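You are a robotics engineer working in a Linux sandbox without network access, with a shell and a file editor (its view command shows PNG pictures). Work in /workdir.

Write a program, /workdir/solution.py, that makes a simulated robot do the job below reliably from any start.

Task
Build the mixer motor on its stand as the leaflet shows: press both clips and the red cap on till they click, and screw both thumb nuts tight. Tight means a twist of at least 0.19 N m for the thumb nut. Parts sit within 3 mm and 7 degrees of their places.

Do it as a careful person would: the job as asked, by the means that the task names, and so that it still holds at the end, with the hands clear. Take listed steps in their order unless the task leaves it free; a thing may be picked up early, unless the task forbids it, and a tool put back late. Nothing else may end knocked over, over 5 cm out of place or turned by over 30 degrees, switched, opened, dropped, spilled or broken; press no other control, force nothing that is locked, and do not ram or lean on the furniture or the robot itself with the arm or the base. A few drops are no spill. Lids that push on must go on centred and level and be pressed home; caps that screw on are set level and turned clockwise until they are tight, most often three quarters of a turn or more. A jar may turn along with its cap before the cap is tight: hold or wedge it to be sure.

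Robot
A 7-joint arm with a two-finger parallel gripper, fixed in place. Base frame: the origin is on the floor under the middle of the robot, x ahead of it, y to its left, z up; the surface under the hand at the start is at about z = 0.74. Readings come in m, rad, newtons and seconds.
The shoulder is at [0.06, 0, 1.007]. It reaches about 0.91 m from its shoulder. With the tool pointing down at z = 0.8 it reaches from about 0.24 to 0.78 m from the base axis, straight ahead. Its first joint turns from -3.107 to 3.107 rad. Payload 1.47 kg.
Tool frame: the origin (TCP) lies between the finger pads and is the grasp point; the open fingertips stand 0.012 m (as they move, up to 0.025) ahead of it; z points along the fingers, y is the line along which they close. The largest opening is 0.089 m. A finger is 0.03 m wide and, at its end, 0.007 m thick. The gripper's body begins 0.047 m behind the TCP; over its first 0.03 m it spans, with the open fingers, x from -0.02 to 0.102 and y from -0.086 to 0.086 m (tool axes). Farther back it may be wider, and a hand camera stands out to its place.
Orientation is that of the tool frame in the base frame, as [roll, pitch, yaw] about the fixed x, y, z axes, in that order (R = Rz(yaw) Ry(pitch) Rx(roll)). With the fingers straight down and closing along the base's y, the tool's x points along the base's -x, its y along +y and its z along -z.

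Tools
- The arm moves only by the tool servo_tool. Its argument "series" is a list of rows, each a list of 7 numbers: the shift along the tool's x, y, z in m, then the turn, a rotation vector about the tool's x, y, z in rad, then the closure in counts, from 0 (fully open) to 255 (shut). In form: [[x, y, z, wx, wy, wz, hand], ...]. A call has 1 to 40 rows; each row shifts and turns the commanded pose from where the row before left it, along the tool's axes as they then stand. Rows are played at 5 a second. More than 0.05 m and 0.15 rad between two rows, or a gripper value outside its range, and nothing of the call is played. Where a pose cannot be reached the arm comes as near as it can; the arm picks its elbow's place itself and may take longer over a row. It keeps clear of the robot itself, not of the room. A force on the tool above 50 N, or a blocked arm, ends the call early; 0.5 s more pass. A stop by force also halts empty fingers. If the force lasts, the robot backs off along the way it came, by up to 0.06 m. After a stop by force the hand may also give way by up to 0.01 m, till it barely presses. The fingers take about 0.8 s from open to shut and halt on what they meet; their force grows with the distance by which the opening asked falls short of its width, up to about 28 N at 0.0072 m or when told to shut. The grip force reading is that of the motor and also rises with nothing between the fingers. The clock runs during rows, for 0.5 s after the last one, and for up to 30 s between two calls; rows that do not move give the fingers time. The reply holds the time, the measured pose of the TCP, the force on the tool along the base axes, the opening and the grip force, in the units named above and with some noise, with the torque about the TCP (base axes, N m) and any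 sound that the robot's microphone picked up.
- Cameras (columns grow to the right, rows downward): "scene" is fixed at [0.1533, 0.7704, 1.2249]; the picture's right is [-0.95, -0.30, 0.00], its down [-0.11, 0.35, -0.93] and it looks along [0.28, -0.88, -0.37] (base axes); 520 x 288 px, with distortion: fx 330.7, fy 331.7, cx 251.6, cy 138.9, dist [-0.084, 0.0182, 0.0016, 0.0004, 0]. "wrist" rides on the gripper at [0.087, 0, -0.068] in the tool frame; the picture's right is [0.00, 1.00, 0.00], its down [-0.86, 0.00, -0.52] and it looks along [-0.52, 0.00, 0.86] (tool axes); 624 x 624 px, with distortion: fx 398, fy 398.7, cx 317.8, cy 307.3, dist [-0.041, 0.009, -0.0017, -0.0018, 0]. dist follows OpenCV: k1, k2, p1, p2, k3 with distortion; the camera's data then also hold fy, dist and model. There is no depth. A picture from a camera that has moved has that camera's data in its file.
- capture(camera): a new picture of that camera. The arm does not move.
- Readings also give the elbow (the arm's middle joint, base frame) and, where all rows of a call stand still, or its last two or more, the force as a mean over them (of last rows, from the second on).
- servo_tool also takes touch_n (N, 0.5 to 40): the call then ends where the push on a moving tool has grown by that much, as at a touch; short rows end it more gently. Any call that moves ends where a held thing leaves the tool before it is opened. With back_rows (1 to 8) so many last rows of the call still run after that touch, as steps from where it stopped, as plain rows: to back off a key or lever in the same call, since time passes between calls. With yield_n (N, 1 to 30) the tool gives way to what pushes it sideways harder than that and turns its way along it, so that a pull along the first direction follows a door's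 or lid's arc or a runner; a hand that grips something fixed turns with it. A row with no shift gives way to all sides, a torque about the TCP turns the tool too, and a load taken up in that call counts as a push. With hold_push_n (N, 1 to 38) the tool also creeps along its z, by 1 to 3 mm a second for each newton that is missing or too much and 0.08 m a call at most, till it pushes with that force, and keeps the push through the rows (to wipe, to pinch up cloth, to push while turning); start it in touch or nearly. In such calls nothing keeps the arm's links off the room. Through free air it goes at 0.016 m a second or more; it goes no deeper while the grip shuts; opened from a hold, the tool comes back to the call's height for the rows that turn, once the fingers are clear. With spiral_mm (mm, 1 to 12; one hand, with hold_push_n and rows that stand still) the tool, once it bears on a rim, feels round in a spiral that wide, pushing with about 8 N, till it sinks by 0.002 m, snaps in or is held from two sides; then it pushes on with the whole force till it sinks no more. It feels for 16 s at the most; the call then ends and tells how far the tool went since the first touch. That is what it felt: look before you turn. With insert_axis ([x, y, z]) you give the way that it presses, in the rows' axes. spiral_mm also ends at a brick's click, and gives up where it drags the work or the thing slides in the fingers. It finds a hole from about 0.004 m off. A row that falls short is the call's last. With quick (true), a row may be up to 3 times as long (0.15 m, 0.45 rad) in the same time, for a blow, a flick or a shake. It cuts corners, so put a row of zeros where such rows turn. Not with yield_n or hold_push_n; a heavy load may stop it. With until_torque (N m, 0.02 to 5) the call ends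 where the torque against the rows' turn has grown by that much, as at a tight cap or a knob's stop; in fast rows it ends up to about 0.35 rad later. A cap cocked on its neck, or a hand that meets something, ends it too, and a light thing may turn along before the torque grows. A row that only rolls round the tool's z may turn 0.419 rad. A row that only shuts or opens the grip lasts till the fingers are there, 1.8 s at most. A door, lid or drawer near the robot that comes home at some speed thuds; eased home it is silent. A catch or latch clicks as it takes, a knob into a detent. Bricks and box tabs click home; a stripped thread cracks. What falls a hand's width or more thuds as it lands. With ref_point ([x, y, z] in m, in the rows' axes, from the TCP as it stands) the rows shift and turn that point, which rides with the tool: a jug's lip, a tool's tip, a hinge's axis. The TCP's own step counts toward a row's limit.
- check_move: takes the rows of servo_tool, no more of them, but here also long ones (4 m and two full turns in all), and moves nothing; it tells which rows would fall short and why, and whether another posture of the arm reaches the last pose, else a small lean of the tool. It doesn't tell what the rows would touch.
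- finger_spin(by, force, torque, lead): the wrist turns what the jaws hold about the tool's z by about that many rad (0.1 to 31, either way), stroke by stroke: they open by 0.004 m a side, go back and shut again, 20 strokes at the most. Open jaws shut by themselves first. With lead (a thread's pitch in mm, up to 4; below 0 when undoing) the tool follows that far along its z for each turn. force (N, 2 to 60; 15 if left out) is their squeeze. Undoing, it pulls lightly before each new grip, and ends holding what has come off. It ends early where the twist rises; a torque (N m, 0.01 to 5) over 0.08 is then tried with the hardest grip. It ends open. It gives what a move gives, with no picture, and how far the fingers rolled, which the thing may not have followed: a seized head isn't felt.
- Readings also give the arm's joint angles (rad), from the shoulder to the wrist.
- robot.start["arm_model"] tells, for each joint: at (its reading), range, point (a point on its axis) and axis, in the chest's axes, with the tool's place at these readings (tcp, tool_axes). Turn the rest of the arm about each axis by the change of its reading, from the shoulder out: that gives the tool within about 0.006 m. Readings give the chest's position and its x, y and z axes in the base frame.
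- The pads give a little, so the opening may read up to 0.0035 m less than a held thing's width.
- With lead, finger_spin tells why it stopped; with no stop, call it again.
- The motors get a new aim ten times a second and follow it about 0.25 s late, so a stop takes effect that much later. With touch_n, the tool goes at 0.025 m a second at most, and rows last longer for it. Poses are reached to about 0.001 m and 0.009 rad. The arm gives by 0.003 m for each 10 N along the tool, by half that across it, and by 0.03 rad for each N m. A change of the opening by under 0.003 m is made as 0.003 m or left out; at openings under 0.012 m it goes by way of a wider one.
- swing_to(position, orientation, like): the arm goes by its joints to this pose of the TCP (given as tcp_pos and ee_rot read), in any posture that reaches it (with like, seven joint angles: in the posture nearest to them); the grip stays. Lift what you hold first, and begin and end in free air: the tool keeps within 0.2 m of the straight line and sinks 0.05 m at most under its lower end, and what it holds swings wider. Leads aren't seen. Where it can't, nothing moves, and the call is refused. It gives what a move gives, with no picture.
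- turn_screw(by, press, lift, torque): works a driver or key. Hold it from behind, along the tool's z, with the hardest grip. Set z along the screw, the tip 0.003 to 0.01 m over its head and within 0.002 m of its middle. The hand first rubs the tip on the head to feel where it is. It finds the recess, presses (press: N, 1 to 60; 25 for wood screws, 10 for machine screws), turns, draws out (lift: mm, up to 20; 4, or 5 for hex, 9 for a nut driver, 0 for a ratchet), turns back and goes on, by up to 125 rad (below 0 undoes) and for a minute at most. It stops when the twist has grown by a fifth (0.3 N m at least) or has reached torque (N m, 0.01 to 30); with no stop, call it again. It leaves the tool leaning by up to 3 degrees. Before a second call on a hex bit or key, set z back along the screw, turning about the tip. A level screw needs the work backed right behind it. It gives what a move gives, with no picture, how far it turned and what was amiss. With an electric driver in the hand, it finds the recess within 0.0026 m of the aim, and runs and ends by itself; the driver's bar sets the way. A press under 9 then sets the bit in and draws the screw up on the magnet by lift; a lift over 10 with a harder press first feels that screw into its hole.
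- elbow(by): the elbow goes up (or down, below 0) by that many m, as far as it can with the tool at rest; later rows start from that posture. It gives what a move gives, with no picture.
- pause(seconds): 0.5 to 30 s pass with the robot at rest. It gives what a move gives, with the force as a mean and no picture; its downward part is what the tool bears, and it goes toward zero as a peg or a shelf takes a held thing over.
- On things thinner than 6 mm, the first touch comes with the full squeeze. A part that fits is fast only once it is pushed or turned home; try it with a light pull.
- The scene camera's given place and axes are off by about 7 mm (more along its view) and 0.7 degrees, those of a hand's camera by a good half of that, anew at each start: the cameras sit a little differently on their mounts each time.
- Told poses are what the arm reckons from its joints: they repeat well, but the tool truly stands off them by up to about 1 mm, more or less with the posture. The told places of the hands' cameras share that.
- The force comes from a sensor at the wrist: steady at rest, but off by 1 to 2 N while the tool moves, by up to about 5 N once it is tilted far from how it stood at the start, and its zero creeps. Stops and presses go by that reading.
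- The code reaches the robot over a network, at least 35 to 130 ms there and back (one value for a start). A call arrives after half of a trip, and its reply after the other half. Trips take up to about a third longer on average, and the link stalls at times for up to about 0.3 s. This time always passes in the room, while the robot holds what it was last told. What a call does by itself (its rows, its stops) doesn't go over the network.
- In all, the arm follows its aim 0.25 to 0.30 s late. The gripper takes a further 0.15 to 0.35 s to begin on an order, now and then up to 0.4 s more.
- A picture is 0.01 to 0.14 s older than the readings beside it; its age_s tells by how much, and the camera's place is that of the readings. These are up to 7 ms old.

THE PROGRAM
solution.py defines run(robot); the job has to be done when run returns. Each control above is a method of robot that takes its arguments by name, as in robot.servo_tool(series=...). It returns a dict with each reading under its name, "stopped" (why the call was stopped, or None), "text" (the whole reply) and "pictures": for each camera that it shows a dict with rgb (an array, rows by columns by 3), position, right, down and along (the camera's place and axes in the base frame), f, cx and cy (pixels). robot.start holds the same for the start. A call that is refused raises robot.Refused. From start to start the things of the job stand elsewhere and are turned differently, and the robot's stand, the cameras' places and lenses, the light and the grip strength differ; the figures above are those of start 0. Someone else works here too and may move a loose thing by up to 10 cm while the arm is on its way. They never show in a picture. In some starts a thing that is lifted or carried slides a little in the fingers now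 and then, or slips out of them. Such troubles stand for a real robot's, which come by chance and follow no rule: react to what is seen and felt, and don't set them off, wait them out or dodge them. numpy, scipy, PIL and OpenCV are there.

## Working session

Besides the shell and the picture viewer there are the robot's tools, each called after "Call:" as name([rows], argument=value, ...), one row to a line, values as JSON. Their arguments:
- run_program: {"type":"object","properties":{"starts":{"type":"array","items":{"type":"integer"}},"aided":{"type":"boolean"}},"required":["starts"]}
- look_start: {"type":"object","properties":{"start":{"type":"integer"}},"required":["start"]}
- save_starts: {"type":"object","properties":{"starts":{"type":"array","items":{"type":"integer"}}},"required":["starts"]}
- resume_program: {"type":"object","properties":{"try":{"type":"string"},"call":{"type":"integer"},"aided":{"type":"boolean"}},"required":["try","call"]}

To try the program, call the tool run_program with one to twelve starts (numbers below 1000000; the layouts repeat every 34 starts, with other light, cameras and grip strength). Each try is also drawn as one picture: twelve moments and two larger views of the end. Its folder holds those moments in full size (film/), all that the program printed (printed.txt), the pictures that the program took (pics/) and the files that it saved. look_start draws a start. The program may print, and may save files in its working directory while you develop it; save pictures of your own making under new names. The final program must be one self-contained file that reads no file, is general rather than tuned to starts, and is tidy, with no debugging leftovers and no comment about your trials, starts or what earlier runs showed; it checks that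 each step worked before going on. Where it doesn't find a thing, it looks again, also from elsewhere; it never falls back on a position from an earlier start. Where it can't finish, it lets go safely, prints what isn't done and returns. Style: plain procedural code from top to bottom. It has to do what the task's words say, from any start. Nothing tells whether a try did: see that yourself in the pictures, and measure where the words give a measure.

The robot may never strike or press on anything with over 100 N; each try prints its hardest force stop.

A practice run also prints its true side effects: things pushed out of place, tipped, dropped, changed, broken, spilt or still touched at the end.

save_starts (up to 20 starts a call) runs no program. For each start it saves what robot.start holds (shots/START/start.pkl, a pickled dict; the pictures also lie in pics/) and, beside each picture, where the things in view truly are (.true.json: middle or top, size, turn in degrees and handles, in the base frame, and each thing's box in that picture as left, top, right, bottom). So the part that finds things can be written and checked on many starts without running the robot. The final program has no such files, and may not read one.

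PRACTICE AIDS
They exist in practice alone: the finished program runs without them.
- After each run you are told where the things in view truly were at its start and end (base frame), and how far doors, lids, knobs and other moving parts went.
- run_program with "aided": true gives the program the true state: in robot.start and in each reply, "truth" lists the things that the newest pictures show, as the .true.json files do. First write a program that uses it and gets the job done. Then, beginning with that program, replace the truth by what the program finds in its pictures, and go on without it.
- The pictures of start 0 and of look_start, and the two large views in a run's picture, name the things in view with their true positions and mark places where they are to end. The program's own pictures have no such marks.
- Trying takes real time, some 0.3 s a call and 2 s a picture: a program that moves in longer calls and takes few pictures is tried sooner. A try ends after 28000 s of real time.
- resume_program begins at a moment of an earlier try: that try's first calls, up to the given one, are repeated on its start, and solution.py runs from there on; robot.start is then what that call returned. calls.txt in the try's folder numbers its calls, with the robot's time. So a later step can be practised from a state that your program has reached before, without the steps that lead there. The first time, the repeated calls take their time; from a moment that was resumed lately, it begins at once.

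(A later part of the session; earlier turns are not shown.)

```bash
cd /workdir && cat src/70_handle.py src/80_main.py
```

```text
# ---------------------------------------------------------------- taking a part

def focused(job, views, kind, T, without):
    return [aimed(job, view, middle_of(kind, T), 1.3 * kind.radius + 8, without) for view in views]


def on_motor(kind, T):
    middle = middle_of(kind, T)
    return np.linalg.norm(middle[:2]) < 48 and middle[2] > 17


def refit(job, part, views):
    """The score and the pose of a loose part near the pose in which it was last seen."""
    kind, T = part.kind, part.pose
    shown = focused(job, views, kind, T, [part])
    if on_motor(kind, T):
        return fit(kind.model, T, shown, (2, 2, 2, 8, 8, 8), pivot=kind.middle)[::-1]
    score, T = settled(job, kind, sweep(kind.model, [T], shown, 4, 0.5, 1.5)[0][1], shown)
    afloat, sight = height_over(job.floor, apply(T, kind.skin)) - 0.6, middle_of(kind, T) - views[-1].pose[:3, 3]
    return score, shifted(T, sight / -sight[2] * afloat) if 0 < afloat < 3 else T


def weigh_brush(job, part, views):
    """A brush is only a little longer than high: adds up what the views tell of the way it lies."""
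    other = part.pose @ BRUSH_ON_END
    for view in focused(job, views, BRUSH, part.pose, [part]):
        so, otherwise = (fit(BRUSH.model, T, [view], (1, 1, 1, 0, 0, 3), (4, 3, 2, 2), pivot=BRUSH.middle)[1] for T in (part.pose, other))
        part.sure += so - otherwise
    say(job, "weigh", part.sure)  #dev
    if part.sure < 0:
        part.pose, part.sure = other, -part.sure


def carried(kind, old, new):
    """The least motion that takes a part from the one pose to the other."""
    if kind.round:
        new = min((new @ S for S in kind.same), key=lambda T: between(old[:3, 2], T[:3, 2]))
        return frame(new[:3, 3], turn_onto(old[:3, 2], new[:3, 2]) @ old[:3, :3]) @ inverse(old)
    return min((new @ S @ inverse(old) for S in kind.same), key=angle_of)


def side_views(job, hover):
    """A picture from beside and behind a pose, with the hand turned the same way."""
    return look_from(job, (hover @ frame(offset) for offset in
                           [(-45, 30, -45), (-45, -30, -45), (0, 45, -50), (0, -45, -50), (0, 45, -90), (0, -45, -90)]))


def lose(job, part, why):
    """Forgets where a part is, so that it is looked for there first."""
    job.lost_at.append(middle_of(part.kind, part.pose))
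    part.pose, part.doubts = None, part.doubts + 1
    give_up(why)


def approach(job, part, move):
    """Brings the open hand over a part and looks closely. Gives the pose for the grip, or None if the part lies otherwise."""
    kind, start = part.kind, move.start.pose
    set_fingers(job, move.grip.width + 2 * move.gap)
    tips = apply(move.pick, hand_points(round(move.grip.width))[0])[:, 2].min()
    hover = shifted(move.pick, np.clip(apply(start, kind.skin)[:, 2].max() + 14 - tips, 25, 70) * Z)
    views = side_views(job, hover)
    for last in (False, True):
        if last:
            travel(job, carried(kind, start, part.pose) @ hover)
            views.append(look(job))
        if views:
            score, T = refit(job, part, views)
            say(job, "refit", score, np.array(difference(kind, start, T)), middle_of(kind, T), tilt_of(kind, T), job.robot.miss(kind, T))  #dev
            least = LIKELY - 0.04 * min(part.doubts + 2 * (kind in (BRUSH, CHOKE)), 3)
            if score < least or last and refit(job, part, views[-1:])[0] < 0.25:
                lose(job, part, f"the {kind.name} is no longer where it was")
            part.pose = T
            if last and kind is BRUSH:
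                weigh_brush(job, part, views)
            distance, angle = difference(kind, start, part.pose)
            if distance > 7 or angle > 9:
                return None
    pick = carried(kind, start, part.pose) @ move.pick
    if distance < 2.5 and angle < 4 or hand_room(site(job, part, part.pose), pick, move.grip.width, move.gap, np.zeros(3))[0] > -1.5:
        return pick


def lower(job, goal, force=3.0, **options):
    """Sinks to a pose, but stops at a touch. Gives how far above the pose the tool ends."""
    glide(job, goal, touch_n=force, **options)
    return job.tool[2, 3] - goal[2, 3]


def depth_of(kind, where, T):
    """How far a part at T has to rise to be clear of all that stands round it."""
    return max(-height_over(where.bare(5), apply(T, kind.skin)), 0)


def take(job, part, move, pick):
    """Grips a part and lifts it."""
    kind, width = part.kind, move.grip.width
    above = shifted(pick, (job.aim[2, 3] - pick[2, 3]) * Z)
    part.failed.append(pick)
    move_to(job, above)
    if lower(job, pick) > 2.5 and lower(job, pick) > 2.5:
        say(job, "blocked", job.tool[:3, 3] - pick[:3, 3], np.array(job.reply["contact_force"]))  #dev
        move_to(job, above)
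        lose(job, part, f"something is in the way of the fingers at the {kind.name}")
    set_fingers(job, 0)
    say(job, "grip", job.opening, width, job.reply["grasp_force"], np.array(job.reply["contact_force"]), job.tool[:3, 3] - pick[:3, 3])  #dev
    if not (4 if move.grip.rough else width - 3) < job.opening < width + 1.5:
        set_fingers(job, max(width, job.opening) + 2 * move.gap)
        move_to(job, above)
        lose(job, part, f"the {kind.name} was not gripped as planned")
    job.held, job.width, job.taken_at, job.grip = part, job.opening, pick, move.grip
    job.in_hand = shifted(inverse(move.pick) @ move.start.pose, (inverse(job.tool) @ pick)[:3, 3] * (1, 0, 1))
    move_to(job, shifted(job.aim, max(40, on_motor(kind, part.pose) * depth_of(kind, move.start, part.pose) + 10) * Z), stride=14)


def check_hold(job, view, suspect):
    """Finds how the part sits in the fingers now: as it was taken, rolled on the pads, or slid and swung between them."""
    part, kind, axes = job.held, job.held.kind, view.tool[:3, :3]
    shown = focused(job, [view], kind, view.tool @ job.in_hand, [part])
    pivot = apply(inverse(job.in_hand), (0, 0, 18))

    def best_of(starts, slack):
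        return max((fit(kind.model, S, shown, slack, (5, 4, 3, 2, 2, 2), axes, pivot) for S in starts), key=lambda pair: pair[1])

    T, match = best_of([view.tool @ job.in_hand], (1.2, 0.3, 0.8, 0.3, 0.6, 0.5))
    still, rolled, slid = match, (0, 0), (0, 0)  #dev
    if not kind.round and not job.grip.reach[0]:
        starts = [T @ frame(job.grip.centre, rot(Z, angle)) @ frame(-job.grip.centre) for angle in np.arange(-15, 15.1, 1.0)]
        rolled = best_of([S for _, S in sweep(kind.model, starts, shown, 0, 1)[:2]], (0.7, 0.3, 0.5, 0.3, 0.6, 0.7))
        T, match = rolled if rolled[1] > match + 0.015 else (T, match)
    if suspect or match < 0.42:
        about, down = frame(apply(T, pivot), axes), unit(axes[:, 1] * axes[2, 1] - Z)
        starts = [shifted(about @ frame(R=rot(Y, angle)) @ inverse(about) @ T, 4 * down) for angle in (0, -3, 3, -6, 6, -10, 10, -15, 15, -21, 21)]
        slid = best_of([T] + [S for _, S in sweep(kind.model, starts, shown, 6, 0.5, 1.0, [down])[:3]], (1.5, 0.3, 1.5, 0.5, 4, 0.7))
        T, match = slid if slid[1] > match + 0.1 else (T, match)
    change = inverse(view.tool) @ T @ inverse(job.in_hand)  #dev
    say(job, "hold", float(still), float(max(rolled[1], slid[1])), apply(inverse(view.tool), middle_of(kind, T)) - middle_of(kind, job.in_hand), np.degrees(rotvec(change[:3, :3]))[1:], job.robot.miss(kind, T))  #dev
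    job.in_hand = inverse(view.tool) @ T
    if match < 0.22:
        give_up(f"the {kind.name} does not sit in the fingers as it should")


# ---------------------------------------------------------------- setting a part down or into the motor

SHORT = 3.4


def host_error(job, seat, views):
    """How the thing that takes a part stands off the pose it was thought to have."""
    host = next((p for p in job.parts if p.fitted and p.kind is seat.host), None)
    if host:
        model, T, shown = host.kind.model, host.pose, focused(job, views, host.kind, host.pose, [host])
    else:
        model, T, shown = STAND, np.eye(4), [aimed(job, view, 70 * Z, 110, [STAND]) for view in views]
    found, match = fit(model, T, shown, (1, 1, 0.7, 0, 0, 1 if seat.host is PLATE else 0), (4, 3, 2, 2))
    say(job, "host", match, found[:3, 3] - T[:3, 3], np.degrees(rotvec((found @ inverse(T))[:3, :3]))[2])  #dev
    return found @ inverse(T) if match > 0.25 else np.eye(4)


def placing_pose(job, move):
    """The tool's pose that has the held part at the goal, and how far above that the hand has to stop."""
    kind = job.held.kind
    exact, options = carried(kind, job.aim @ job.in_hand, move.end) @ job.aim, []
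    for turn in (0, 4, -4, 8, -8, 15, -15) if kind.round else (0,):
        T = move.end @ frame(R=rot(Z, turn)) @ inverse(move.end) @ exact
        options.append((T, max(-hand_room(move.goal, T, move.grip.width, 3, np.zeros(3))[0], 0), abs(turn) / 10))
    T, lift, _ = min(options, key=lambda option: option[1] + option[2])
    change = inverse(shifted(move.place, -move.lift * Z)) @ exact
    if lift > move.goal.fall + 2.5 and np.linalg.norm(change[:3, 3]) < 2.5 and angle_of(change) < 2.5:
        T, lift = exact, move.lift + 1
    if lift > move.goal.fall + 2.5 or all(posture(job, shifted(T, lift * Z), near) is None for near in (job.joints, None)):
        say(job, "lift", lift)  #dev
        give_up(f"there is no room for the hand to set the {kind.name} down")
    return T, lift


def feel_in(job, place):
    """Lets a part that bears on a rim feel for its way in. Gives how far above its place the tool ends."""
    note(job, job.robot.servo_tool(series=[[0.0] * 6 + [job.closure]] * 3, hold_push_n=6, spiral_mm=3,
                                   insert_axis=(job.aim[:3, :3].T @ -Z).tolist()))
    say(job, "spiral", job.tool[:3, 3] - place[:3, 3], np.array(job.reply["contact_force"]))  #dev
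    job.aim = job.tool
    return job.tool[2, 3] - place[2, 3]


def insert(job, place, seat, may_feel):
    """Lowers the held part till it rests, or the hand has to stop. Tells whether it got to its place."""
    bottom = place[2, 3] - 2
    short = lower(job, shifted(place, -2 * Z)) - 2
    say(job, "set", short, bool(job.reply["stopped"]), (job.tool[:3, 3] - place[:3, 3])[:2], (job.tool @ job.in_hand)[:3, 3])  #dev
    if not seat:
        return short < SHORT + 2
    if short > SHORT - 1 or seat.kind is NUT:
        lower(job, shifted(job.aim, (bottom - job.aim[2, 3]) * Z), 7, yield_n=1.5)
        job.aim, short = job.tool, job.tool[2, 3] - place[2, 3]
        say(job, "yield", short, bool(job.reply["stopped"]), (job.tool[:3, 3] - place[:3, 3])[:2], np.array(job.reply["contact_force"]))  #dev
    if short > SHORT and may_feel:
        short = feel_in(job, place)
        if seat.host is None and np.linalg.norm((job.tool[:3, 3] - place[:3, 3])[:2]) > 3:
            return False
        if short > SHORT:
            short = lower(job, shifted(job.aim, (bottom - job.aim[2, 3]) * Z)) - 2
    return short < SHORT or job.clicked


def carry_near(job, hover):
    """Carries the held part low over the mat to a place beside the motor, if the direct way over it would be a high one."""
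    ground, points = obstacles(job, [job.held]), load_points(job)
    here, ways = job.aim[:3, 3] * (1, 1, 0), []
    spots = [np.array([k * x, y, 0.0]) for k in SIDES for x, y in ((0, -105), (95, -70), (115, -20), (150, -55), (195, -45))]
    for spot in [hover[:3, 3]] + [spot for spot in spots if (here - spot) @ unit(here) > 30 and here[0] * spot[0] >= 0]:
        T = frame(spot if spot[2] else spot + clear_height(job, hover, points) * Z, hover[:3, :3])
        joints = posture(job, T)
        way = joints is not None and swing_ends(job, T, joints, ground, points)
        if way:
            ways.append((way[0][2, 3] + 0.25 * np.linalg.norm(spot[:2]), way[1]))
    low = min(ways, key=lambda way: way[0], default=(0, hover))[1]
    say(job, "carry", here, [(round(w[0]), w[1][:3, 3].round().tolist()) for w in ways[:1]], low[:3, 3])  #dev
    if np.linalg.norm(low[:2, 3] - hover[:2, 3]) > 60:
        travel(job, low)


def bring(job, move):
    """Carries the held part to the goal of a move and lowers it there. Gives the way back up."""
    kind, goal = job.held.kind, move.goal
    proud = THREAD if goal.seat and kind is NUT else 0
    entry = max(depth_of(kind, goal, move.end), move.lift) + 12
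    hover = shifted(move.place, (entry - move.lift) * Z)
    views = []
    if goal.seat:
        carry_near(job, hover)
        views = side_views(job, hover)
    for attempt in range(3):
        travel(job, hover)
        if not move.grip.rough:
            views = views[:1] + [look(job)]
            check_hold(job, views[-1], attempt > 0)
        error = host_error(job, goal.seat, views) if goal.seat else np.eye(4)
        place, lift = placing_pose(job, move)
        lift = max(lift, proud)
        place = error @ shifted(place, lift * Z)
        hover = shifted(place, (entry - lift) * Z)
        move_to(job, hover)
        if insert(job, place, goal.seat, attempt > 0):
            return (entry - lift + 25) * Z
        move_to(job, shifted(job.aim, (hover[2, 3] - job.aim[2, 3]) * Z), stride=10)
        if not goal.seat:
            job.lost_at.append(move.end[:3, 3])
            break
    give_up(f"the {kind.name} does not go to its place")


def press_home(job, most):
    """Pushes down in small steps till a click is heard or the push has grown to the given force."""
    start, rest = job.aim, job.reply["contact_force"][2]
    for depth in np.arange(2, 28, 0.8):
        if job.clicked or job.reply["contact_force"][2] - rest > most or not glide(job, shifted(start, -depth * Z)):
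            break
    say(job, "press", job.clicked, depth, np.array(job.reply["contact_force"]), job.tool[:3, 3] - start[:3, 3])  #dev
    glide(job, start)
    return job.clicked


def over_motor(job, part, point, turns, opening):
    """Brings the hand, pointing down, 30 mm over the pose that has its fingertips at a point. Gives that pose, or None."""
    ground = obstacles(job, [part])
    points = np.vstack(hand_points(round(opening)))
    for yaw, aside in sorted(turns, key=lambda turn: angle_of(job.aim[:3, :3].T @ rot(Z, turn[0]) @ DOWN)):
        T = frame(point + aside + tip_ahead(opening) * Z, rot(Z, yaw) @ DOWN)
        joints = posture(job, T)
        if joints is not None and arm_room(job, ground, joints) > 0 and height_over(ground(3), apply(T, points)) > -2:
            set_fingers(job, opening)
            travel(job, shifted(T, 30 * Z))
            return T


def press_with_tips(job, part, force):
    """Pushes a part down with the shut fingers. Tells whether it clicked."""
    top = apply(part.pose, part.kind.top * Z)
    outward = np.sign(top[1]) * Y * 8 * (part.kind is CLIP)
    T = over_motor(job, part, top, [(0, 0), (180, 0), (90, outward), (270, outward)], 0)
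    if T is None:
        return False
    clicked = lower(job, shifted(T, -5 * Z)) < 12 and press_home(job, force)
    move_to(job, shifted(job.aim, 45 * Z), stride=20)
    return clicked


def twists_to(job, torque):
    """Turns the nut on slowly with the hardest grip. Tells whether the twist rose to the given torque."""
    if job.joints[6] > 1.5:
        glide(job, job.aim @ frame(R=rot(Z, -75)))
    set_fingers(job, 0)
    rows = [[0.0] * 5 + [0.045, job.closure]] * 25
    reached = job.opening > 20 and "torque" in str(note(job, job.robot.servo_tool(series=rows, until_torque=torque))["stopped"])
    say(job, "twist", torque, reached, job.opening, job.joints, job.reply["stopped"])  #dev
    job.aim = job.tool
    set_fingers(job, 38)
    return reached


def screw_down(job, seat):
    """Spins the nut between the fingers till it bears, then tightens it. Tells whether it is tight."""
    for _ in range(6):
        reply = note(job, job.robot.finger_spin(by=31, torque=0.15, lead=1.0))
        job.aim, job.closure = job.tool, counts_for(job.opening)
        say(job, "spin", reply.get("fingers rolled"), job.tool[:3, 3], reply["stopped"])  #dev
        if (reply["stopped"] or reply["fingers rolled"] < 12) and any(twists_to(job, torque) for torque in TWISTS):
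            return True
        if job.tool[2, 3] - tip_ahead(job.opening) < seat.pose[2, 3] + 15 or "nothing" in str(reply["stopped"]):
            break
    return False


def tighten(job, part, seat):
    """Takes hold of a nut that is on its stud and screws it down. Tells whether it is tight."""
    T = over_motor(job, part, np.r_[seat.pose[:2, 3], part.pose[2, 3] + 20.5], [(yaw, 0) for yaw in range(0, 360, 30)], 38)
    if T is None:
        return False
    tight = lower(job, T) < 2.5 and screw_down(job, seat)
    move_to(job, shifted(job.aim, 45 * Z), stride=20)
    return tight


def seen_in_seat(job, part, seat):
    """Looks at a part that was let go over its seat. Tells whether it sits there; if not, notes where it is."""
    kind, views = part.kind, [look(job)] + side_views(job, job.aim)
    error = np.eye(4) if kind is ARMATURE else host_error(job, seat, views)
    home = min(alike_poses(kind, seat.pose), key=lambda T: angle_of(inverse(T) @ part.pose))
    shown = focused(job, views, kind, home, [part])
    match = fit(kind.model, error @ home, shown, (0.7, 0.7, 1, 1, 1, 1), (4, 3, 2, 2))[1]
    tilts = [np.eye(3)] + [rot(rot(Z, a) @ X, 16) for a in range(0, 360, 45)]
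    starts = [error @ home @ frame(kind.middle + up * Z, R) @ frame(-kind.middle) for R in tilts for up in (0, 3, 6, 10)]
    T, best = max((fit(kind.model, S, shown, (1.5, 1.5, 2, 6, 6, 4), (4, 3, 2, 2, 2), pivot=kind.middle)
                   for _, S in sweep(kind.model, starts, shown, 4, 0.7)[:5]), key=lambda pair: pair[1])
    distance, angle = difference(kind, inverse(error) @ T, home)
    say(job, "inspect", match, best, (inverse(error) @ T)[:3, 3] - home[:3, 3], angle, "true", job.robot.miss(kind, home))  #dev
    seated = max(match, best) > 0.34 and (best < match + 0.14 or distance < 4 and angle < 6)
    part.pose = home if seated else T
    if not seated and best < 0.4:
        lose(job, part, f"the {kind.name} is not in its place")
    return seated


def make_sure(job, part, seat, fast):
    """Checks a part that was let go over its seat, and helps it home if it is nearly there."""
    kind = part.kind
    for helps_left in range(1 if kind is CLIP else 2, -1, -1):
        part.fitted = seen_in_seat(job, part, seat) and fast
        distance, angle = difference(kind, part.pose, seat.pose)
        if part.fitted or not helps_left or distance > 4 + THREAD or angle > (9 if kind is CLIP else 20):
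            return
        fast = tighten(job, part, seat) if kind is NUT else press_with_tips(job, part, 12 if fast else 32) or fast


def put(job, part, move):
    """Sets the held part down at the goal of a move; in its seat, also makes it fast and checks it."""
    kind, seat, job.clicked = part.kind, move.goal.seat, False
    up = bring(job, move)
    if hasattr(job.robot, "hook"): job.robot.hook(job, part, move)  #dev
    job.held, part.pose, part.failed = None, move.end, []
    fast = not seat or kind not in (CLIP, CAP, NUT) or (screw_down(job, seat) if kind is NUT else press_home(job, 24))
    set_fingers(job, move.grip.width + 6)
    move_to(job, shifted(job.aim, up), stride=20)
    if seat:
        make_sure(job, part, seat, fast)
    elif move.grip.rough or not move.goal.steady:
        job.lost_at.append(move.end[:3, 3] * (1, 1, 0))
        part.pose = None


# ---------------------------------------------------------------- the job

def rise(job):
    """Lifts the hand straight up, clear of the motor and the loose parts."""
    depth = -height_over(obstacles(job, [job.held])(8), apply(job.aim, load_points(job)))
    glide(job, shifted(job.aim, np.clip(depth + 30, 0, 170) * Z), stride=20)


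def recover(job):
    """After a mishap: puts back what is still in the fingers, notes where to look, and lifts the hand clear."""
    part, job.held = job.held, None
    note(job, job.robot.pause(seconds=1))
    job.aim = job.tool
    if part:
        place = job.tool[:3, 3] * (1, 1, 0)
        if job.opening > 2:
            job.held, job.width, place = part, job.opening, middle_of(part.kind, part.pose)
            rise(job)
            travel(job, shifted(job.taken_at, 45 * Z))
            lower(job, job.taken_at)
            job.held = None
            set_fingers(job, job.opening + 7)
            glide(job, shifted(job.aim, 45 * Z), stride=20)
        else:
            part.failed = []
        job.lost_at.append(place)
        part.pose = None
    rise(job)
    if abs(job.joints[2]) > 1:
        note(job, job.robot.elbow(by=0.2))


def attempt(job, step, *arguments):
    """Runs a step; after a mishap in it, brings the hand back to a safe state."""
    for action in [functools.partial(step, job, *arguments)] + [functools.partial(recover, job)] * 3:
        try:
            return action()
        except (RuntimeError, job.robot.Refused) as why:
            print(f"Trying again: {why}.")


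def shift_part(job, part, move):
    say(job, "PLAN", part.kind.name, move.cost, "w", move.grip.width, "lean", round(lean_of(move.pick)), round(lean_of(move.place)), "lift", move.lift, "seat" if move.goal.seat else move.end[:3, 3])  #dev
    pick = approach(job, part, move)
    if pick is not None:
        take(job, part, move, pick)
        put(job, part, move)


def clear_stand(job, seat):
    """Moves one part away that the growing motor would hem in. Tells when there is none left."""
    if job.lost_at:
        search(job, seat.kind)
    for part in loose_parts(job):
        if not part.moves and part.kind is not seat.kind and np.linalg.norm(middle_of(part.kind, part.pose)[:2]) < 170:
            move = part.kind is not ARMATURE and move_ahead(job, part)
            if move:
                return shift_part(job, part, move)
            part.moves = 1
    return True


def work_on(job, seat):
    """Takes the next step toward filling a seat."""
    if job.lost_at or missing(job, seat.kind):
        search(job, seat.kind)
    if missing(job, seat.kind):
        job.patience -= 5
        give_up(f"the {seat.kind.name} was not found")
    shift_part(job, *choose_move(job, seat))


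def fitted_count(job):
    return sum(part.fitted for part in job.parts)


def build(job):
    for number, seat in enumerate(SEATS):
        if fitted_count(job) == number: job.robot.checkpoint(job, number)  #dev
        if number < 2:
            any(attempt(job, clear_stand, seat) for _ in range(12))
        job.keep_clear, job.patience = [], 16
        while fitted_count(job) == number and job.patience > 0:
            job.patience -= 1
            attempt(job, work_on, seat)
        if fitted_count(job) == number:
            break


def stand_back(job):
    """Takes the open hand up and away from the work."""
    if job.held:
        recover(job)
    rise(job)
    set_fingers(job, 90)
    look_at(job, np.array([0, -60, 60.0]), 330, leans=(22, 10, 35))


def run(robot):
    job = begin(robot)
    if any(attempt(job, survey) for _ in range(2)):
        build(job)
    attempt(job, stand_back)
    left = [seat.kind.name for seat in SEATS[fitted_count(job):]]
    print("Not done: " + ", ".join(left) if left else "The motor is built.")
```

```bash
cd /workdir && cat src/40_arm.py src/60_plan.py
```

```text
# ---------------------------------------------------------------- the arm's kinematics

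def forward(job, joints):
    """The tool's pose on the bench, the Jacobian, and a point and the direction of each joint's axis."""
    arm, T = job.arm, job.from_base @ job.arm.chest
    points, axes = np.zeros((7, 3)), np.zeros((7, 3))
    for i in range(7):
        points[i], axes[i] = T[:3, :3] @ arm.points[i] + T[:3, 3], T[:3, :3] @ arm.axes[i]
        R = cv2.Rodrigues(arm.axes[i] * (joints[i] - arm.at[i]))[0]
        T = T @ frame(arm.points[i] - R @ arm.points[i], R)
    T = T @ arm.tool
    return T, np.vstack([np.cross(axes, T[:3, 3] - points).T, 250 * axes.T]), points, axes


def posture(job, T, near=None):
    """Joint angles with the elbow up that put the tool at T, or None if it is out of comfortable reach.

    With near, they are those that the arm comes to from that posture. The elbow swings aside to spare the last joint.
    """
    based = inverse(job.from_base) @ T
    out = based[:3, 3] - 245 * based[:3, 2] - job.arm.chest[:3, 3] - job.arm.points[1]
    if np.linalg.norm(out) > 735:
        return None
    upright = turn_onto(based[:3, 2], -Z) @ based[:3, :3]
    roll = (heading(out) - heading(upright[:, 0]) + 180) % 360 - 180
    joints = np.array([np.radians(heading(out)), 0.3, 0, 1.9, 0, 0.9, np.radians(roll)] if near is None else near)
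    low, high = job.arm.limits.T + [[0.12], [-0.12]]
    low[3], high[3] = 0.5, 2.9
    for _ in range(30):
        now, J, _, _ = forward(job, joints)
        error = np.r_[T[:3, 3] - now[:3, 3], 250 * cv2.Rodrigues(T[:3, :3] @ now[:3, :3].T)[0][:, 0]]
        if np.linalg.norm(error) < 0.5:
            if near is None and abs(joints[6]) > 2.8:
                return posture(job, T, joints + np.sign(joints[6]) * np.array([0.7, 0, -0.8, 0, 0.6, 0, -0.4]))
            return joints if abs(joints[6]) < max(2.95, 0 if near is None else abs(near[6]) + 0.03) else None
        J[:, 2] = 0
        step = np.linalg.solve(J.T @ J + 100 * np.eye(7), J.T @ error)
        joints = joints + step * min(1, 0.5 / np.abs(step).max())
        if near is None and abs(joints[4]) > 1.75:
            joints[4:] = joints[4] - np.sign(joints[4]) * np.pi, -joints[5], joints[6] + np.pi
        joints[:6] = np.clip(joints, low, high)[:6]
        joints[6] = (joints[6] + np.pi) % (2 * np.pi) - np.pi if near is None else joints[6]
    return None


def shoulder_place(job):
    return apply(job.from_base @ job.arm.chest, job.arm.points[1])


def shoulder_way(job, point):
    """The level direction from the shoulder to a point."""
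    return unit((point - shoulder_place(job)) * (1, 1, 0))


def forearm_points(job, joints):
    """Middles of the balls, FOREARM in radius, that enclose the wrist and the forearm."""
    T, _, points, axes = forward(job, joints)
    wrist, flange = points[5], apply(T, (0, 0, -215))
    return np.array([flange, (flange + wrist) / 2, wrist + 25 * axes[5], wrist - 25 * axes[5]]
                    + [wrist - length * axes[4] for length in (50, 100, 170, 250)])


# ---------------------------------------------------------------- the map of what stands on the bench

MAP_LOW, MAP_SIZE = np.array([-700.0, -420.0]), (1400, 760)
FOREARM = 56


@functools.lru_cache(None)
def outer_points(solids, step):
    return skin_points(solids, step)


@functools.lru_cache(None)
def hand_points(opening):
    """Points on the fingers, and on the rest of the hand."""
    pads = skin_points(fingers(opening), 2.5)
    return pads.astype(np.float32), np.vstack([skin_points(linkage(opening), 5), outer_points(tuple(BODY), 6)]).astype(np.float32)


def add_to_map(heights, solids, T):
    P = apply(T, outer_points(tuple(solids), 1.0))
    at = np.rint(P[:, :2] - MAP_LOW).astype(int).clip(0, np.array(MAP_SIZE) - 1)
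    np.maximum.at(heights, (at[:, 0], at[:, 1]), P[:, 2].astype(np.float32))


def fixture_map(job):
    """Heights, in cells of 1 mm, of the stand, the board, the leaflet, the wall and the next benches."""
    heights = np.zeros(MAP_SIZE, np.float32)
    face = [box(-210, 210, -5, 300, -1, 0), box(-210, 210, 299, 300, -65, 0)]
    for solids, T in ((STAND.solids, np.eye(4)), (BOARD.solids, job.board), (face, job.leaflet)):
        add_to_map(heights, solids, T)
    heights = cv2.morphologyEx(heights, cv2.MORPH_CLOSE, np.ones((3, 3)))
    x, y = MAP_LOW[0] + np.arange(MAP_SIZE[0]), MAP_LOW[1] + np.arange(MAP_SIZE[1])
    heights[np.ix_(np.abs(x) > MAT_HIGH[0] + 70, y > MAT_LOW[1])] = 90
    heights[np.ix_(np.abs(x) > MAT_HIGH[0] + 70, y > 90)] = 280
    heights[:, y > MAT_HIGH[1]] = 2000
    return heights


def widened(heights, by):
    """The map with everything grown sideways."""
    if by > 12:
        coarse = widened(cv2.dilate(heights, np.ones((5, 5)))[2::5, 2::5], round(by / 5))
        return np.repeat(np.repeat(coarse, 5, 0), 5, 1)
    return cv2.dilate(heights, cv2.getStructuringElement(cv2.MORPH_ELLIPSE, (2 * by + 1, 2 * by + 1)))


def obstacles(job, without=(), extra=(), over=None):
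    """A map of everything but the given parts, or another map with more on it.

    Called with a margin, the result gives the heights grown sideways by that.
    """
    heights = (over(0) if over else job.floor).copy()
    loose = [p for p in job.parts if not over and p.pose is not None and not any(p is q for q in without)]
    for solids, T in [(p.kind.model.solids, p.pose) for p in loose] + list(extra):
        add_to_map(heights, solids, T)
    return functools.lru_cache(None)(functools.partial(widened, heights))


def height_over(heights, points):
    """The least height of the points over the map (along the last axis but one)."""
    i = (points[..., 0] - (MAP_LOW[0] - 0.5)).astype(np.int32).clip(0, MAP_SIZE[0] - 1)
    j = (points[..., 1] - (MAP_LOW[1] - 0.5)).astype(np.int32).clip(0, MAP_SIZE[1] - 1)
    return (points[..., 2] - heights[i, j]).min(-1)


def arm_room(job, ground, joints):
    return height_over(ground(FOREARM), forearm_points(job, joints)) - FOREARM


# ---------------------------------------------------------------- moving

def say(job, *words):  #dev
    print(f"[{getattr(job.robot, 'n', 0)} {job.time:.0f}s]", *[np.round(w, 2) if isinstance(w, (float, np.ndarray)) else w for w in words], flush=True)  #dev


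def give_up(why):
    """Breaks off the present attempt."""
    raise RuntimeError(why)


def note(job, reply):
    job.reply = reply
    if "tcp_pos" in reply:
        R = Rotation.from_euler("xyz", reply["ee_rot"]).as_matrix()
        job.tool = job.from_base @ frame(np.array(reply["tcp_pos"]) * 1000, R)
        job.opening = reply["grip_width"] * 1000
        job.time = reply["time_s"]  #dev
        job.joints = np.array(reply["joint angles"])
        job.clicked |= any(word in str(reply.get("heard")) for word in ("snap", "click"))
        if job.held and (abs(job.opening - job.width) > 2.5 or "left the tool" in str(reply["stopped"])):
            job.aim = job.tool
            give_up(f"the {job.held.kind.name} has slipped")
    return reply


def counts_for(opening):
    return int(np.clip(round(255 - opening * 2.85), 0, 255))


def rows_to(job, start, goal, stride):
    turn = rotvec(start[:3, :3].T @ goal[:3, :3])
    shift = goal[:3, 3] - start[:3, 3]
    n = int(max(np.linalg.norm(shift) / stride, np.linalg.norm(turn) / 0.14)) + 1
    return [[*((start[:3, :3] @ cv2.Rodrigues(turn * i / n)[0]).T @ shift / n / 1000).tolist(),
             *(turn / n).tolist(), job.closure] for i in range(n)]


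def glide(job, *goals, stride=45.0, settle=0, **options):
    """Moves the tool through the goals on straight lines. Tells whether it got there without a stop."""
    rows = [row for start, goal in zip((job.aim,) + goals, goals) for row in rows_to(job, start, goal, stride)]
    rows += [[0.0] * 6 + [job.closure]] * settle
    for first in range(0, len(rows), 40):
        if note(job, job.robot.servo_tool(series=rows[first:first + 40], **options))["stopped"]:
            line = unit(goals[-1][:3, 3] - job.aim[:3, 3])
            on_line = shifted(job.aim, line * (line @ (job.tool[:3, 3] - job.aim[:3, 3])))
            near = np.linalg.norm(on_line[:3, 3] - job.tool[:3, 3]) < 2 and angle_of(inverse(on_line) @ job.tool) < 1
            job.aim = on_line if near else job.tool
            return False
    job.aim = goals[-1]
    return True


def set_fingers(job, opening):
    job.closure = counts_for(opening)
    note(job, job.robot.servo_tool(series=[[0.0] * 6 + [job.closure]]))


def bumped(job):
    """Breaks off after a stop that was not expected, and notes where to look."""
    job.lost_at.append(job.tool[:3, 3] * (1, 1, 0))
    give_up(f"a move was stopped: {job.reply['stopped']}")


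def astray(job, by):
    return np.linalg.norm(job.tool[:3, 3] - job.aim[:3, 3]) > by or angle_of(inverse(job.aim) @ job.tool) > 1.5


def swing(job, T, joints):
    based = inverse(job.from_base) @ T
    try:
        reply = job.robot.swing_to(position=(based[:3, 3] / 1000).tolist(), like=joints.tolist(),
                                   orientation=Rotation.from_matrix(based[:3, :3]).as_euler("xyz").tolist())
    except job.robot.Refused:
        way = np.linspace(job.joints, joints, 3 + int(np.abs(joints - job.joints).max() * 5))[1:-1]
        return move_to(job, *[forward(job, q)[0] for q in way], T)
    job.aim = job.tool if note(job, reply)["stopped"] else T
    if reply["stopped"]:
        bumped(job)


def load_points(job):
    """Points on the hand and on what it holds, in the tool's axes."""
    points = [p[::3] for opening in (job.opening, (255 - job.closure) / 2.85) for p in hand_points(round(opening))]
    if job.held:
        points.append(apply(job.in_hand, outer_points(tuple(job.held.kind.model.solids), 4)))
    return np.vstack(points)


def line_room(heights, points, start, end):
    """The least height of the points over the map as the tool goes straight from one pose to another near it."""
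    return height_over(heights, np.linspace(apply(start, points), apply(end, points), 18)).min()


def raised(job, T, joints, z, ground, points):
    """T lifted to the height z, and drawn toward the shoulder as far as it takes to stay in reach."""
    inward = -shoulder_way(job, T[:3, 3])
    for pull in (0, 10, 20, 35, 55, 80, 120, -20, -50):
        high = shifted(T, max(z - T[2, 3], 0) * Z + pull * inward)
        there = posture(job, high, joints)
        if there is not None and (not pull or line_room(ground(3), points, T, high) > 2):
            return high, there
    return None, None


def move_to(job, *goals, **options):
    """Glides through free air."""
    if not glide(job, *goals, **options):
        bumped(job)
    if astray(job, 1.2):
        glide(job, job.aim, settle=1)
    if astray(job, 1.7):
        say(job, "resync", job.tool[:3, 3] - job.aim[:3, 3], angle_of(inverse(job.aim) @ job.tool))  #dev
        job.aim = job.tool


def clear_height(job, T, points):
    """The height from which on the tool, turned as at T, passes over any loose part."""
    tallest = max([p.kind.top for p in job.parts if not p.fitted and p is not job.held] + [40])
    return tallest + 15 - (points @ T[2, :3]).min()


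def descend(job, goal, points):
    """Goes straight to a pose, gently for as far as a part that someone has moved might be in the way."""
    share = (job.aim[2, 3] + 5 - clear_height(job, goal, points)) / max(job.aim[2, 3] - goal[2, 3], 1)
    if share >= 1:
        return move_to(job, goal)
    if share > 0.2:
        move_to(job, shifted(job.aim, share * (goal[:3, 3] - job.aim[:3, 3])))
    move_to(job, goal, touch_n=8)


def swing_ends(job, goal, last, ground, points):
    """Poses over the tool and over the goal, as low as may be, between which the arm can swing with room to spare, or None."""
    over = [clear_height(job, T, points) for T in (job.aim, goal)]
    spares = [(45, 55)] * int(np.abs(last - job.joints)[4:6].max() > 0.7) + [(22, 25), (10, 12)]
    for least, (beside, below), z in itertools.product((over, (0, 0)), spares, range(0, 480, 20)):
        high, joints = raised(job, goal, last, max(z, least[1]), ground, points)
        start, first = raised(job, job.aim, job.joints, max(z, least[0]), ground, points)
        if start is None and job.aim[2, 3] > z:
            start, first = job.aim, job.joints
        if high is not None and start is not None:
            way = np.linspace(first, joints, 6 + int(np.abs(joints - first).max() * 14))
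            if all(height_over(ground(beside), apply(forward(job, q)[0], points)) > below and arm_room(job, ground, q) > 5 for q in way):
                return start, high, joints


def travel(job, goal):
    """Brings the tool to a pose in free air: up, across by the joints, and down."""
    ground, points = obstacles(job, [job.held]), load_points(job)
    if angle_of(inverse(job.aim) @ goal) < 9 and np.linalg.norm(goal[:3, 3] - job.aim[:3, 3]) < 170:
        start, high = (shifted(T, (max(job.aim[2, 3], goal[2, 3]) - T[2, 3]) * Z) for T in (job.aim, goal))
        if all(posture(job, T, job.joints) is not None for T in (start, high, goal)):
            if line_room(ground(10), points, job.aim, goal) > 10:
                return descend(job, goal, points)
            if line_room(ground(6), points, start, high) > 6:
                move_to(job, start, high)
                return descend(job, goal, points)
    last = posture(job, goal)
    if last is None:
        give_up("a pose is out of reach")
    start, high, joints = swing_ends(job, goal, last, ground, points) or give_up("no free way for the arm")
    if np.linalg.norm(start[:3, 3] - job.aim[:3, 3]) > 0.1:
        move_to(job, start)
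    swing(job, high, joints)
    if np.linalg.norm(goal[:3, 3] - high[:3, 3]) > 0.1:
        descend(job, goal, points)
# ---------------------------------------------------------------- planning how to take a part and set it down

LEANS = (0, 10, -10, 20, -20, 25, -25, 30, -30, 35, -35, 40, -40, 45, 50, 55, 60)
# Where the middle of a grip may lie on the pad, counted from the middle of the fingertip.
PAD_PLACES = np.array([(x, 0, -depth) for x in np.arange(-15, 15.1, 1.5)
                       for depth in (-11, -9, -7, -5.5, *np.arange(-4, 7, 0.7), 8, 10, 13, 16)], np.float32)
OFF_AXIS = (PAD_PLACES[:, 0] != 0) | (PAD_PLACES[:, 2] < -4.5)
FACE_PLACES = np.array(list(itertools.product(np.linspace(-1, 1, 7), np.linspace(-1, 1, 15))))
SIDEWAYS = np.arange(-22, 23, 2.0)
TIP_ROOM = 0.6
EASY, HARD = 19, 30
BOUNCE_COST = 0.38
MARGIN_COSTS = np.array([2.5, 1.5, 1.5])


def squared(kind, T):
    """The same pose, with a round part spun so that its y axis is level."""
    tilt = between(Z, T[:3, 2])
    if not kind.round:
        return T
    if 2 < tilt < 178:
        return frame(T[:3, 3], rot(Z, heading(T[:3, 2])) @ rot(Y, tilt))
    R = rot(Y, 180 * (tilt > 90))
    return frame(T[:3, 3], turn_onto(R[:, 2], T[:3, 2]) @ R)


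def site(job, part, T, fall=0.0, ground=None, steady=True):
    """A place where a part lies or is to lie. fall is how far above it the part may be let go."""
< truncated lines 327-329 >
...lids, T)], over=bare))


def lean_of(R):
    return between(R[:3, 2], -Z)


def hand_room(where, T, width, gap, offsets):
    """For the tool at T plus each offset: its height over all that is below it, and the same with three wider margins."""
    level = unit(np.cross(T[:3, 1], Z))
    shifts = (SIDEWAYS[:, None, None] * level).astype(np.float32)

    def near(points):
        P = apply(T, points).astype(np.float32)
        return P[height_over(where.full(35), P[:, None]) < 30]

    def least(P, ground):
        heights = height_over(ground, P + shifts) if len(P) else np.full(len(shifts), 30.0)
        return np.interp(offsets @ level, SIDEWAYS, heights) + offsets[..., 2]

    shut, opened, rest = map(near, (hand_points(round(width))[0], *hand_points(round(width + 2 * gap))))
    room = np.min([least(shut, where.bare(1)) - TIP_ROOM, least(opened, where.full(1)) - TIP_ROOM,
                   least(rest, where.full(3)) - 3], 0)
    return room, np.array([least(opened[::2], where.bare(2)), least(opened[::2], where.bare(4)), least(rest[::2], where.bare(8)) - 8])


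def room_at(where, R, centre, width, gap):
    """The TCP and the hand's room for each place on the pad that a grip's middle may take."""
    key = (R * 200).round().astype(int).tobytes(), centre.round().astype(int).tobytes(), width, gap
    if key not in where.rooms:
        T, offsets = frame(centre - tip_ahead(width) * R[:, 2], R), -PAD_PLACES @ R.T
        where.rooms[key] = T[:3, 3] + offsets, *hand_room(where, T, width, gap, offsets)
    return where.rooms[key]


def posture_cost(job, where, T):
    """What speaks against the arm's posture at T: infinite unless it can work there and straight above."""
    key = (T[:3, :3] * 200).round().astype(int).tobytes(), (T[:3, 3] / 15).round().astype(int).tobytes()
    if key not in where.postures:
        joints = posture(job, T)
        good = (joints is not None and arm_room(job, where.full, joints) > 0
                and posture(job, shifted(T, 70 * Z), joints) is not None)
        where.postures[key] = 5 * abs(joints[2]) + 8 * max(0.3 - abs(joints[5]), 0) if good else np.inf
    return where.postures[key]


def rough_grips(kind, T):
    """Grips right across a small part at T in any direction; they serve to fetch it out of a corner."""
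    up, skin, found = T[2, :3], kind.skin - kind.middle, []
    for angle in range(0, 180, 15) if kind.radius < 20 else ():
        axes = turn_onto(Z, up) @ rot(Z, angle)
        low, high = (skin @ axes).min(0), (skin @ axes).max(0)
        width, beside, height = (high - low).round(1).tolist()
        centre = kind.middle + axes @ (low + high) / 2 + (height / 2 - 2.5) * up
        found.append(grip(centre, axes[:, 0], width, (beside / 7, 0), 8 + width / 10, up, True))
    return found


def pinches(kind, T, failed=()):
    """The ways to set the hand to a part at T with the line of closing level: the plainest first, such that failed last."""
    found = []
    for grip_ in kind.grips + rough_grips(kind, T):
        lines = [grip_.across, -grip_.across] if grip_.across is not None else [rot(Z, a) @ X for a in range(0, 360, 15)]
        for line in lines:
            y = T[:3, :3] @ line
            if abs(y[2]) < 0.2:
                z = unit(y * y[2] - Z)
                sag = 0.25 * np.linalg.norm(T[:2, :3] @ (grip_.centre - kind.middle)) * (kind is ARMATURE)
                found += [Record(grip=grip_, line=line, R=np.c_[np.cross(y, z), y, z] @ rot(Y, lean), costs=None,
                                 cost=grip_.cost + (lean / 22) ** 2 + 8 * abs(y[2]) + sag) for lean in LEANS]
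    for pinch, pick in itertools.product(found, failed):
        pinch.cost += 7 * (angle_of(pick[:3, :3].T @ pinch.R) < 12)
    return sorted(found, key=lambda pinch: pinch.cost)


def pinch_costs(job, kind, start, pinch):
    """For each place on the pad, what speaks against taking the part so: infinite where it can't be done."""
    if pinch.costs is None:
        grip_, T = pinch.grip, start.pose
        to_tool, centre = pinch.R.T @ T[:3, :3], apply(T, grip_.centre)
        costs, pinch.gaps = np.full(len(PAD_PLACES), np.inf), np.zeros(len(PAD_PLACES))
        for gap, extra in [(6, 0), (3, 1.5)] + [(11, 1)] * int(grip_.width == 59 and tilt_of(kind, T) > 45):
            pinch.origins, pinch.room, ample = room_at(start, pinch.R, centre, grip_.width, gap)
            now = np.where(pinch.room > 0, extra + MARGIN_COSTS @ (ample < 0), np.inf)
            pinch.gaps[now < costs] = gap
            costs = np.minimum(costs, now)
        places = PAD_PLACES[costs < np.inf]
        spans = np.array([np.cross(grip_.up, pinch.line), grip_.up]) * np.array(grip_.reach)[:, None]
        face = FACE_PLACES @ spans @ to_tool.T + places[:, None]
        inward = np.minimum(14.5 - np.abs(face[..., 0]), -1.5 - face[..., 2])
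        bite = inward.min(1) if grip_.rough else inward.max(1)
        held_at = np.sum(face * (inward > 0)[..., None], 1) / np.maximum(np.sum(inward > 0, 1), 1)[:, None]
        lever = np.linalg.norm(np.cross(held_at - places - (kind.middle - grip_.centre) @ to_tool.T, to_tool[:, 2]), axis=1)
        skin = (kind.skin - grip_.centre) @ to_tool.T
        skin = skin[np.abs(skin[:, 1]) > grip_.width / 2 + 1.2]
        good = bite > 1.4
        if len(skin):
            skin = skin[::len(skin) // 300 + 1] + (places[good] + tip_ahead(grip_.width) * Z)[:, None]
            good[good] = distance_to(fingers(grip_.width), skin).min(1) > 1.5
        costs[costs < np.inf] += np.where(good, 12 / np.clip(bite, 1, 12) + 0.04 * np.abs(places[:, 0]) + 0.01 * lever, np.inf)
        if costs.min() < np.inf:
            costs += posture_cost(job, start, frame(pinch.origins[costs.argmin()], pinch.R))
        pinch.costs = costs
    return pinch.costs


def alike_poses(kind, T):
    """All poses in which a part counts as being at T."""
    spins = [frame(R=rot(Z, a)) for a in range(0, 360, 15)] if kind.round else [np.eye(4)]
    return [T @ S @ spin for S in kind.same for spin in spins]


def best_move(job, kind, start, goal, limit=HARD):
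    """The best way to take a part at one site and set it down at another, or None."""
    start.picks = start.picks or pinches(kind, start.pose)
    ends, best = np.array(alike_poses(kind, goal.pose)), None
    screwed, level = kind is NUT and goal.seat is not None, ends[:, 2, :3] @ start.pose[2, :3] > 0.7
    for pinch in start.picks:
        if pinch.cost + 1 > limit:
            break
        if pinch.grip.rough and goal.seat:
            continue
        turn = angle_of(job.aim[:3, :3].T @ pinch.R) / 150
        turned = ends[:, :3, :3] @ start.pose[:3, :3].T @ pinch.R
        leans = np.degrees(np.arccos(np.clip(-turned[:, 2, 2], -1, 1)))
        plain = pinch.cost + turn + (leans / 22) ** 2 + (3 - np.einsum("nij,ij->n", turned, pinch.R)) / 6
        for i in np.argsort(plain):
            if leans[i] > (1 if screwed else 66) or abs(turned[i, 2, 1]) > 0.3 or plain[i] + 1 > limit or pinch.grip.rough and not level[i]:
                continue
            if plain[i] + pinch_costs(job, kind, start, pinch).min() > limit:
                break
            origins, room, ample = room_at(goal, turned[i], apply(ends[i], pinch.grip.centre), pinch.grip.width, 3)
            lift = np.maximum(-room, 0)
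            costs = plain[i] + pinch.costs + lift * (5 / (goal.fall + 2) + BOUNCE_COST * (kind is BEARING)) + MARGIN_COSTS @ (ample + lift < 0)
            costs[(lift > goal.fall) | screwed & OFF_AXIS] = np.inf
            j = costs.argmin()
            if costs[j] < limit:
                costs[j] += posture_cost(job, goal, frame(origins[j] + lift[j] * Z, turned[i]))
            if costs[j] < limit:
                limit = costs[j]
                best = Record(cost=costs[j], taking=pinch.cost + pinch.costs[j], start=start, goal=goal, end=ends[i],
                              grip=pinch.grip, gap=pinch.gaps[j], pick=frame(pinch.origins[j], pinch.R),
                              lift=lift[j], place=frame(origins[j] + lift[j] * Z, turned[i]))
    return best


def free_spots(job, part, ground, count=4):
    """Level places with room round them, within easy reach and away from the stand and the bench's edges."""
    x, y = np.meshgrid(np.arange(MAT_LOW[0] + 50, MAT_HIGH[0] - 50, 8), np.arange(MAT_LOW[1] + 45, 120, 8))
    i, j = (x - MAP_LOW[0]).astype(int), (y - MAP_LOW[1]).astype(int)
    level, reach, ground = job.floor[i, j], int(part.kind.radius + 8), obstacles(job, extra=job.keep_clear, over=ground)
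    flat = (ground(reach)[i, j] < level + 0.5) & (-widened(-job.floor, reach)[i, j] > level - 0.5) & (level < 13)
    shoulder = shoulder_place(job)
    worth = np.minimum(np.minimum(y - MAT_LOW[1], MAT_HIGH[0] - np.abs(x)), 160) / 20 - 3 * (np.hypot(x, y) < 140)
    worth -= np.abs(np.hypot(x - shoulder[0], y - shoulder[1]) - 500) / 100 + 0.5 * (level > 1) + 1.5 * (x * part.pose[0, 3] < 0)
    for margin, height in ((reach + 15, 10), (reach + 35, 10), (80, 20), (120, 40), (170, 60)):
        worth += ground(margin)[i, j] < height
    spots = []
    for place in np.dstack([x, y, level])[flat][np.argsort(-worth[flat])]:
        if len(spots) < count and all(np.linalg.norm(place - other) > 70 for other in spots):
            spots.append(place)
    return spots


def tilt_of(kind, T):
    """How far a part at T is from standing as it does in the motor."""
    return min(between((T @ S)[:3, 2], Z) for S in kind.same)


def rest_sites(job, part, T, spots, ground, upright_only=False):
    """Places to set a part down on the way, those that leave it nearest to upright first.

    A part that sits askew on the motor may also be set down as it is, to settle by itself.
    """
    kind = part.kind
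    rests = [(turn_onto(up, Z), steady) for ups, steady in ((kind.rests, True), (kind.poised, False)) for up in ups]
    for R, steady in sorted(rests, key=lambda rest: round(tilt_of(kind, frame(R=rest[0]))))[kind is ARMATURE:1 if upright_only else None]:
        if tilt_of(kind, frame(R=R)) < tilt_of(kind, T) + (30 if steady else -60):
            yaws = (0,) if kind.round and abs(R[2, 2]) > 0.99 else (0, 90, 180, 270, 45, 135, 225, 315)
            for spot in spots:
                poses = []
                for yaw in yaws:
                    pose = laid(job, kind, rot(Z, heading(shoulder_way(job, spot)) + yaw) @ R, spot)
                    if all(difference(kind, pose, other)[1] > 5 for other in poses):
                        poses.append(pose)
                        yield site(job, part, pose, 5.0, ground, steady)
    if on_motor(kind, T):
        yield from (site(job, part, laid(job, kind, T[:3, :3], spot), 5.0, ground, False) for spot in spots)


def seat_site(job, part, seat, ground):
    goal = site(job, part, seat.pose, seat.fall, ground)
    goal.seat = seat
    return goal


def leads_on(job, part, rest, goal, spots):
    """Tells whether a part can be brought from a resting place to the goal, or at least be stood up."""
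    return best_move(job, part.kind, rest, goal, EASY) or tilt_of(part.kind, rest.pose) > 5 and any(
        best_move(job, part.kind, rest, later) for later in rest_sites(job, part, rest.pose, spots, rest.bare, True))


def next_move(job, part, seat, ground=None):
    """Straight to the seat if that is easy; else, or with no seat, to a resting place from which the way is open."""
    kind, ground = part.kind, ground or obstacles(job, [part])
    start = site(job, part, part.pose, ground=ground)
    start.picks = pinches(kind, start.pose, part.failed)
    goal = seat and seat_site(job, part, seat, ground)
    best = goal and best_move(job, kind, start, goal)
    if best and best.cost < EASY:
        return best
    spots, fallback = free_spots(job, part, ground), None
    for rest in rest_sites(job, part, part.pose, spots, ground):
        if best and best.cost < EASY or all(p.costs is not None and p.costs.min() == np.inf for p in start.picks):
            break
        if best and not best.goal.seat and tilt_of(kind, rest.pose) > tilt_of(kind, best.end) + 5:
            break
        move = best_move(job, kind, start, rest, best.cost - 1 if best else HARD)
        if move and (not goal or not rest.steady or leads_on(job, part, rest, goal, spots[:2])):
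            best = move
        elif move and not fallback and tilt_of(kind, rest.pose) < tilt_of(kind, part.pose) - 30:
            fallback = move
    return best or fallback


def loose_parts(job, near=np.zeros(3)):
    """The parts that lie at known places and are still to be fitted, the nearest first."""
    parts = [part for part in job.parts if not part.fitted and part.pose is not None]
    return sorted(parts, key=lambda part: np.linalg.norm((middle_of(part.kind, part.pose) - near)[:2]))


def move_ahead(job, part):
    """A move out of the way for a part that the growing motor would make hard to take, or None."""
    last = max(i for i, seat in enumerate(SEATS) if seat.kind is part.kind)
    done = [p for p in job.parts if p is part or all(seat.kind is not p.kind for seat in SEATS[last + 1:])]
    ground = obstacles(job, done, [(seat.kind.model.solids, seat.pose) for seat in SEATS[:last]])
    later = next_move(job, part, SEATS[last], ground)
    if later and later.taking < 5:
        return None
    now = next_move(job, part, None)
    if now and (not later or now.taking < later.taking - 2):
        return now


def in_the_way(job, part, seat):
    """The loose parts that hinder the move which an empty bench would allow. Keeps the room for that move clear."""
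    move = next_move(job, part, seat, obstacles(job, loose_parts(job)))
    if not move:
        return []
    opening = round(move.grip.width + 12)
    job.keep_clear = [(fingers(opening) + linkage(opening) + BODY, T) for T in (move.pick, move.place)]
    hand = np.vstack([apply(T, np.vstack(hand_points(opening))) for T in (move.pick, move.place)])
    return [other for other in loose_parts(job) if other is not part and other.moves < 3 and np.any(
        (np.linalg.norm((hand - middle_of(other.kind, other.pose))[:, :2], axis=1) < min(other.kind.radius, 45) + 6)
        & (hand[:, 2] < apply(other.pose, other.kind.skin)[:, 2].max() + 6))]


def choose_move(job, seat):
    """The next part to be moved, and how: one for the seat, or else one that is in the way of such."""
    wanted = sorted((part for part in loose_parts(job) if part.kind is seat.kind), key=lambda part: part.doubts // 2)
    wanted = [part for part in wanted if difference(part.kind, part.pose, seat.pose)[0] < 16] or wanted
    for part in wanted:
        move = next_move(job, part, seat)
        if move:
            return part, move
    for part in wanted:
        for other in in_the_way(job, part, seat):
            move = next_move(job, other, None)
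            if move:
                other.moves += 1
                return other, move
    job.patience -= 3
    lose(job, wanted[0], f"no way was found to take the {seat.kind.name}")
```

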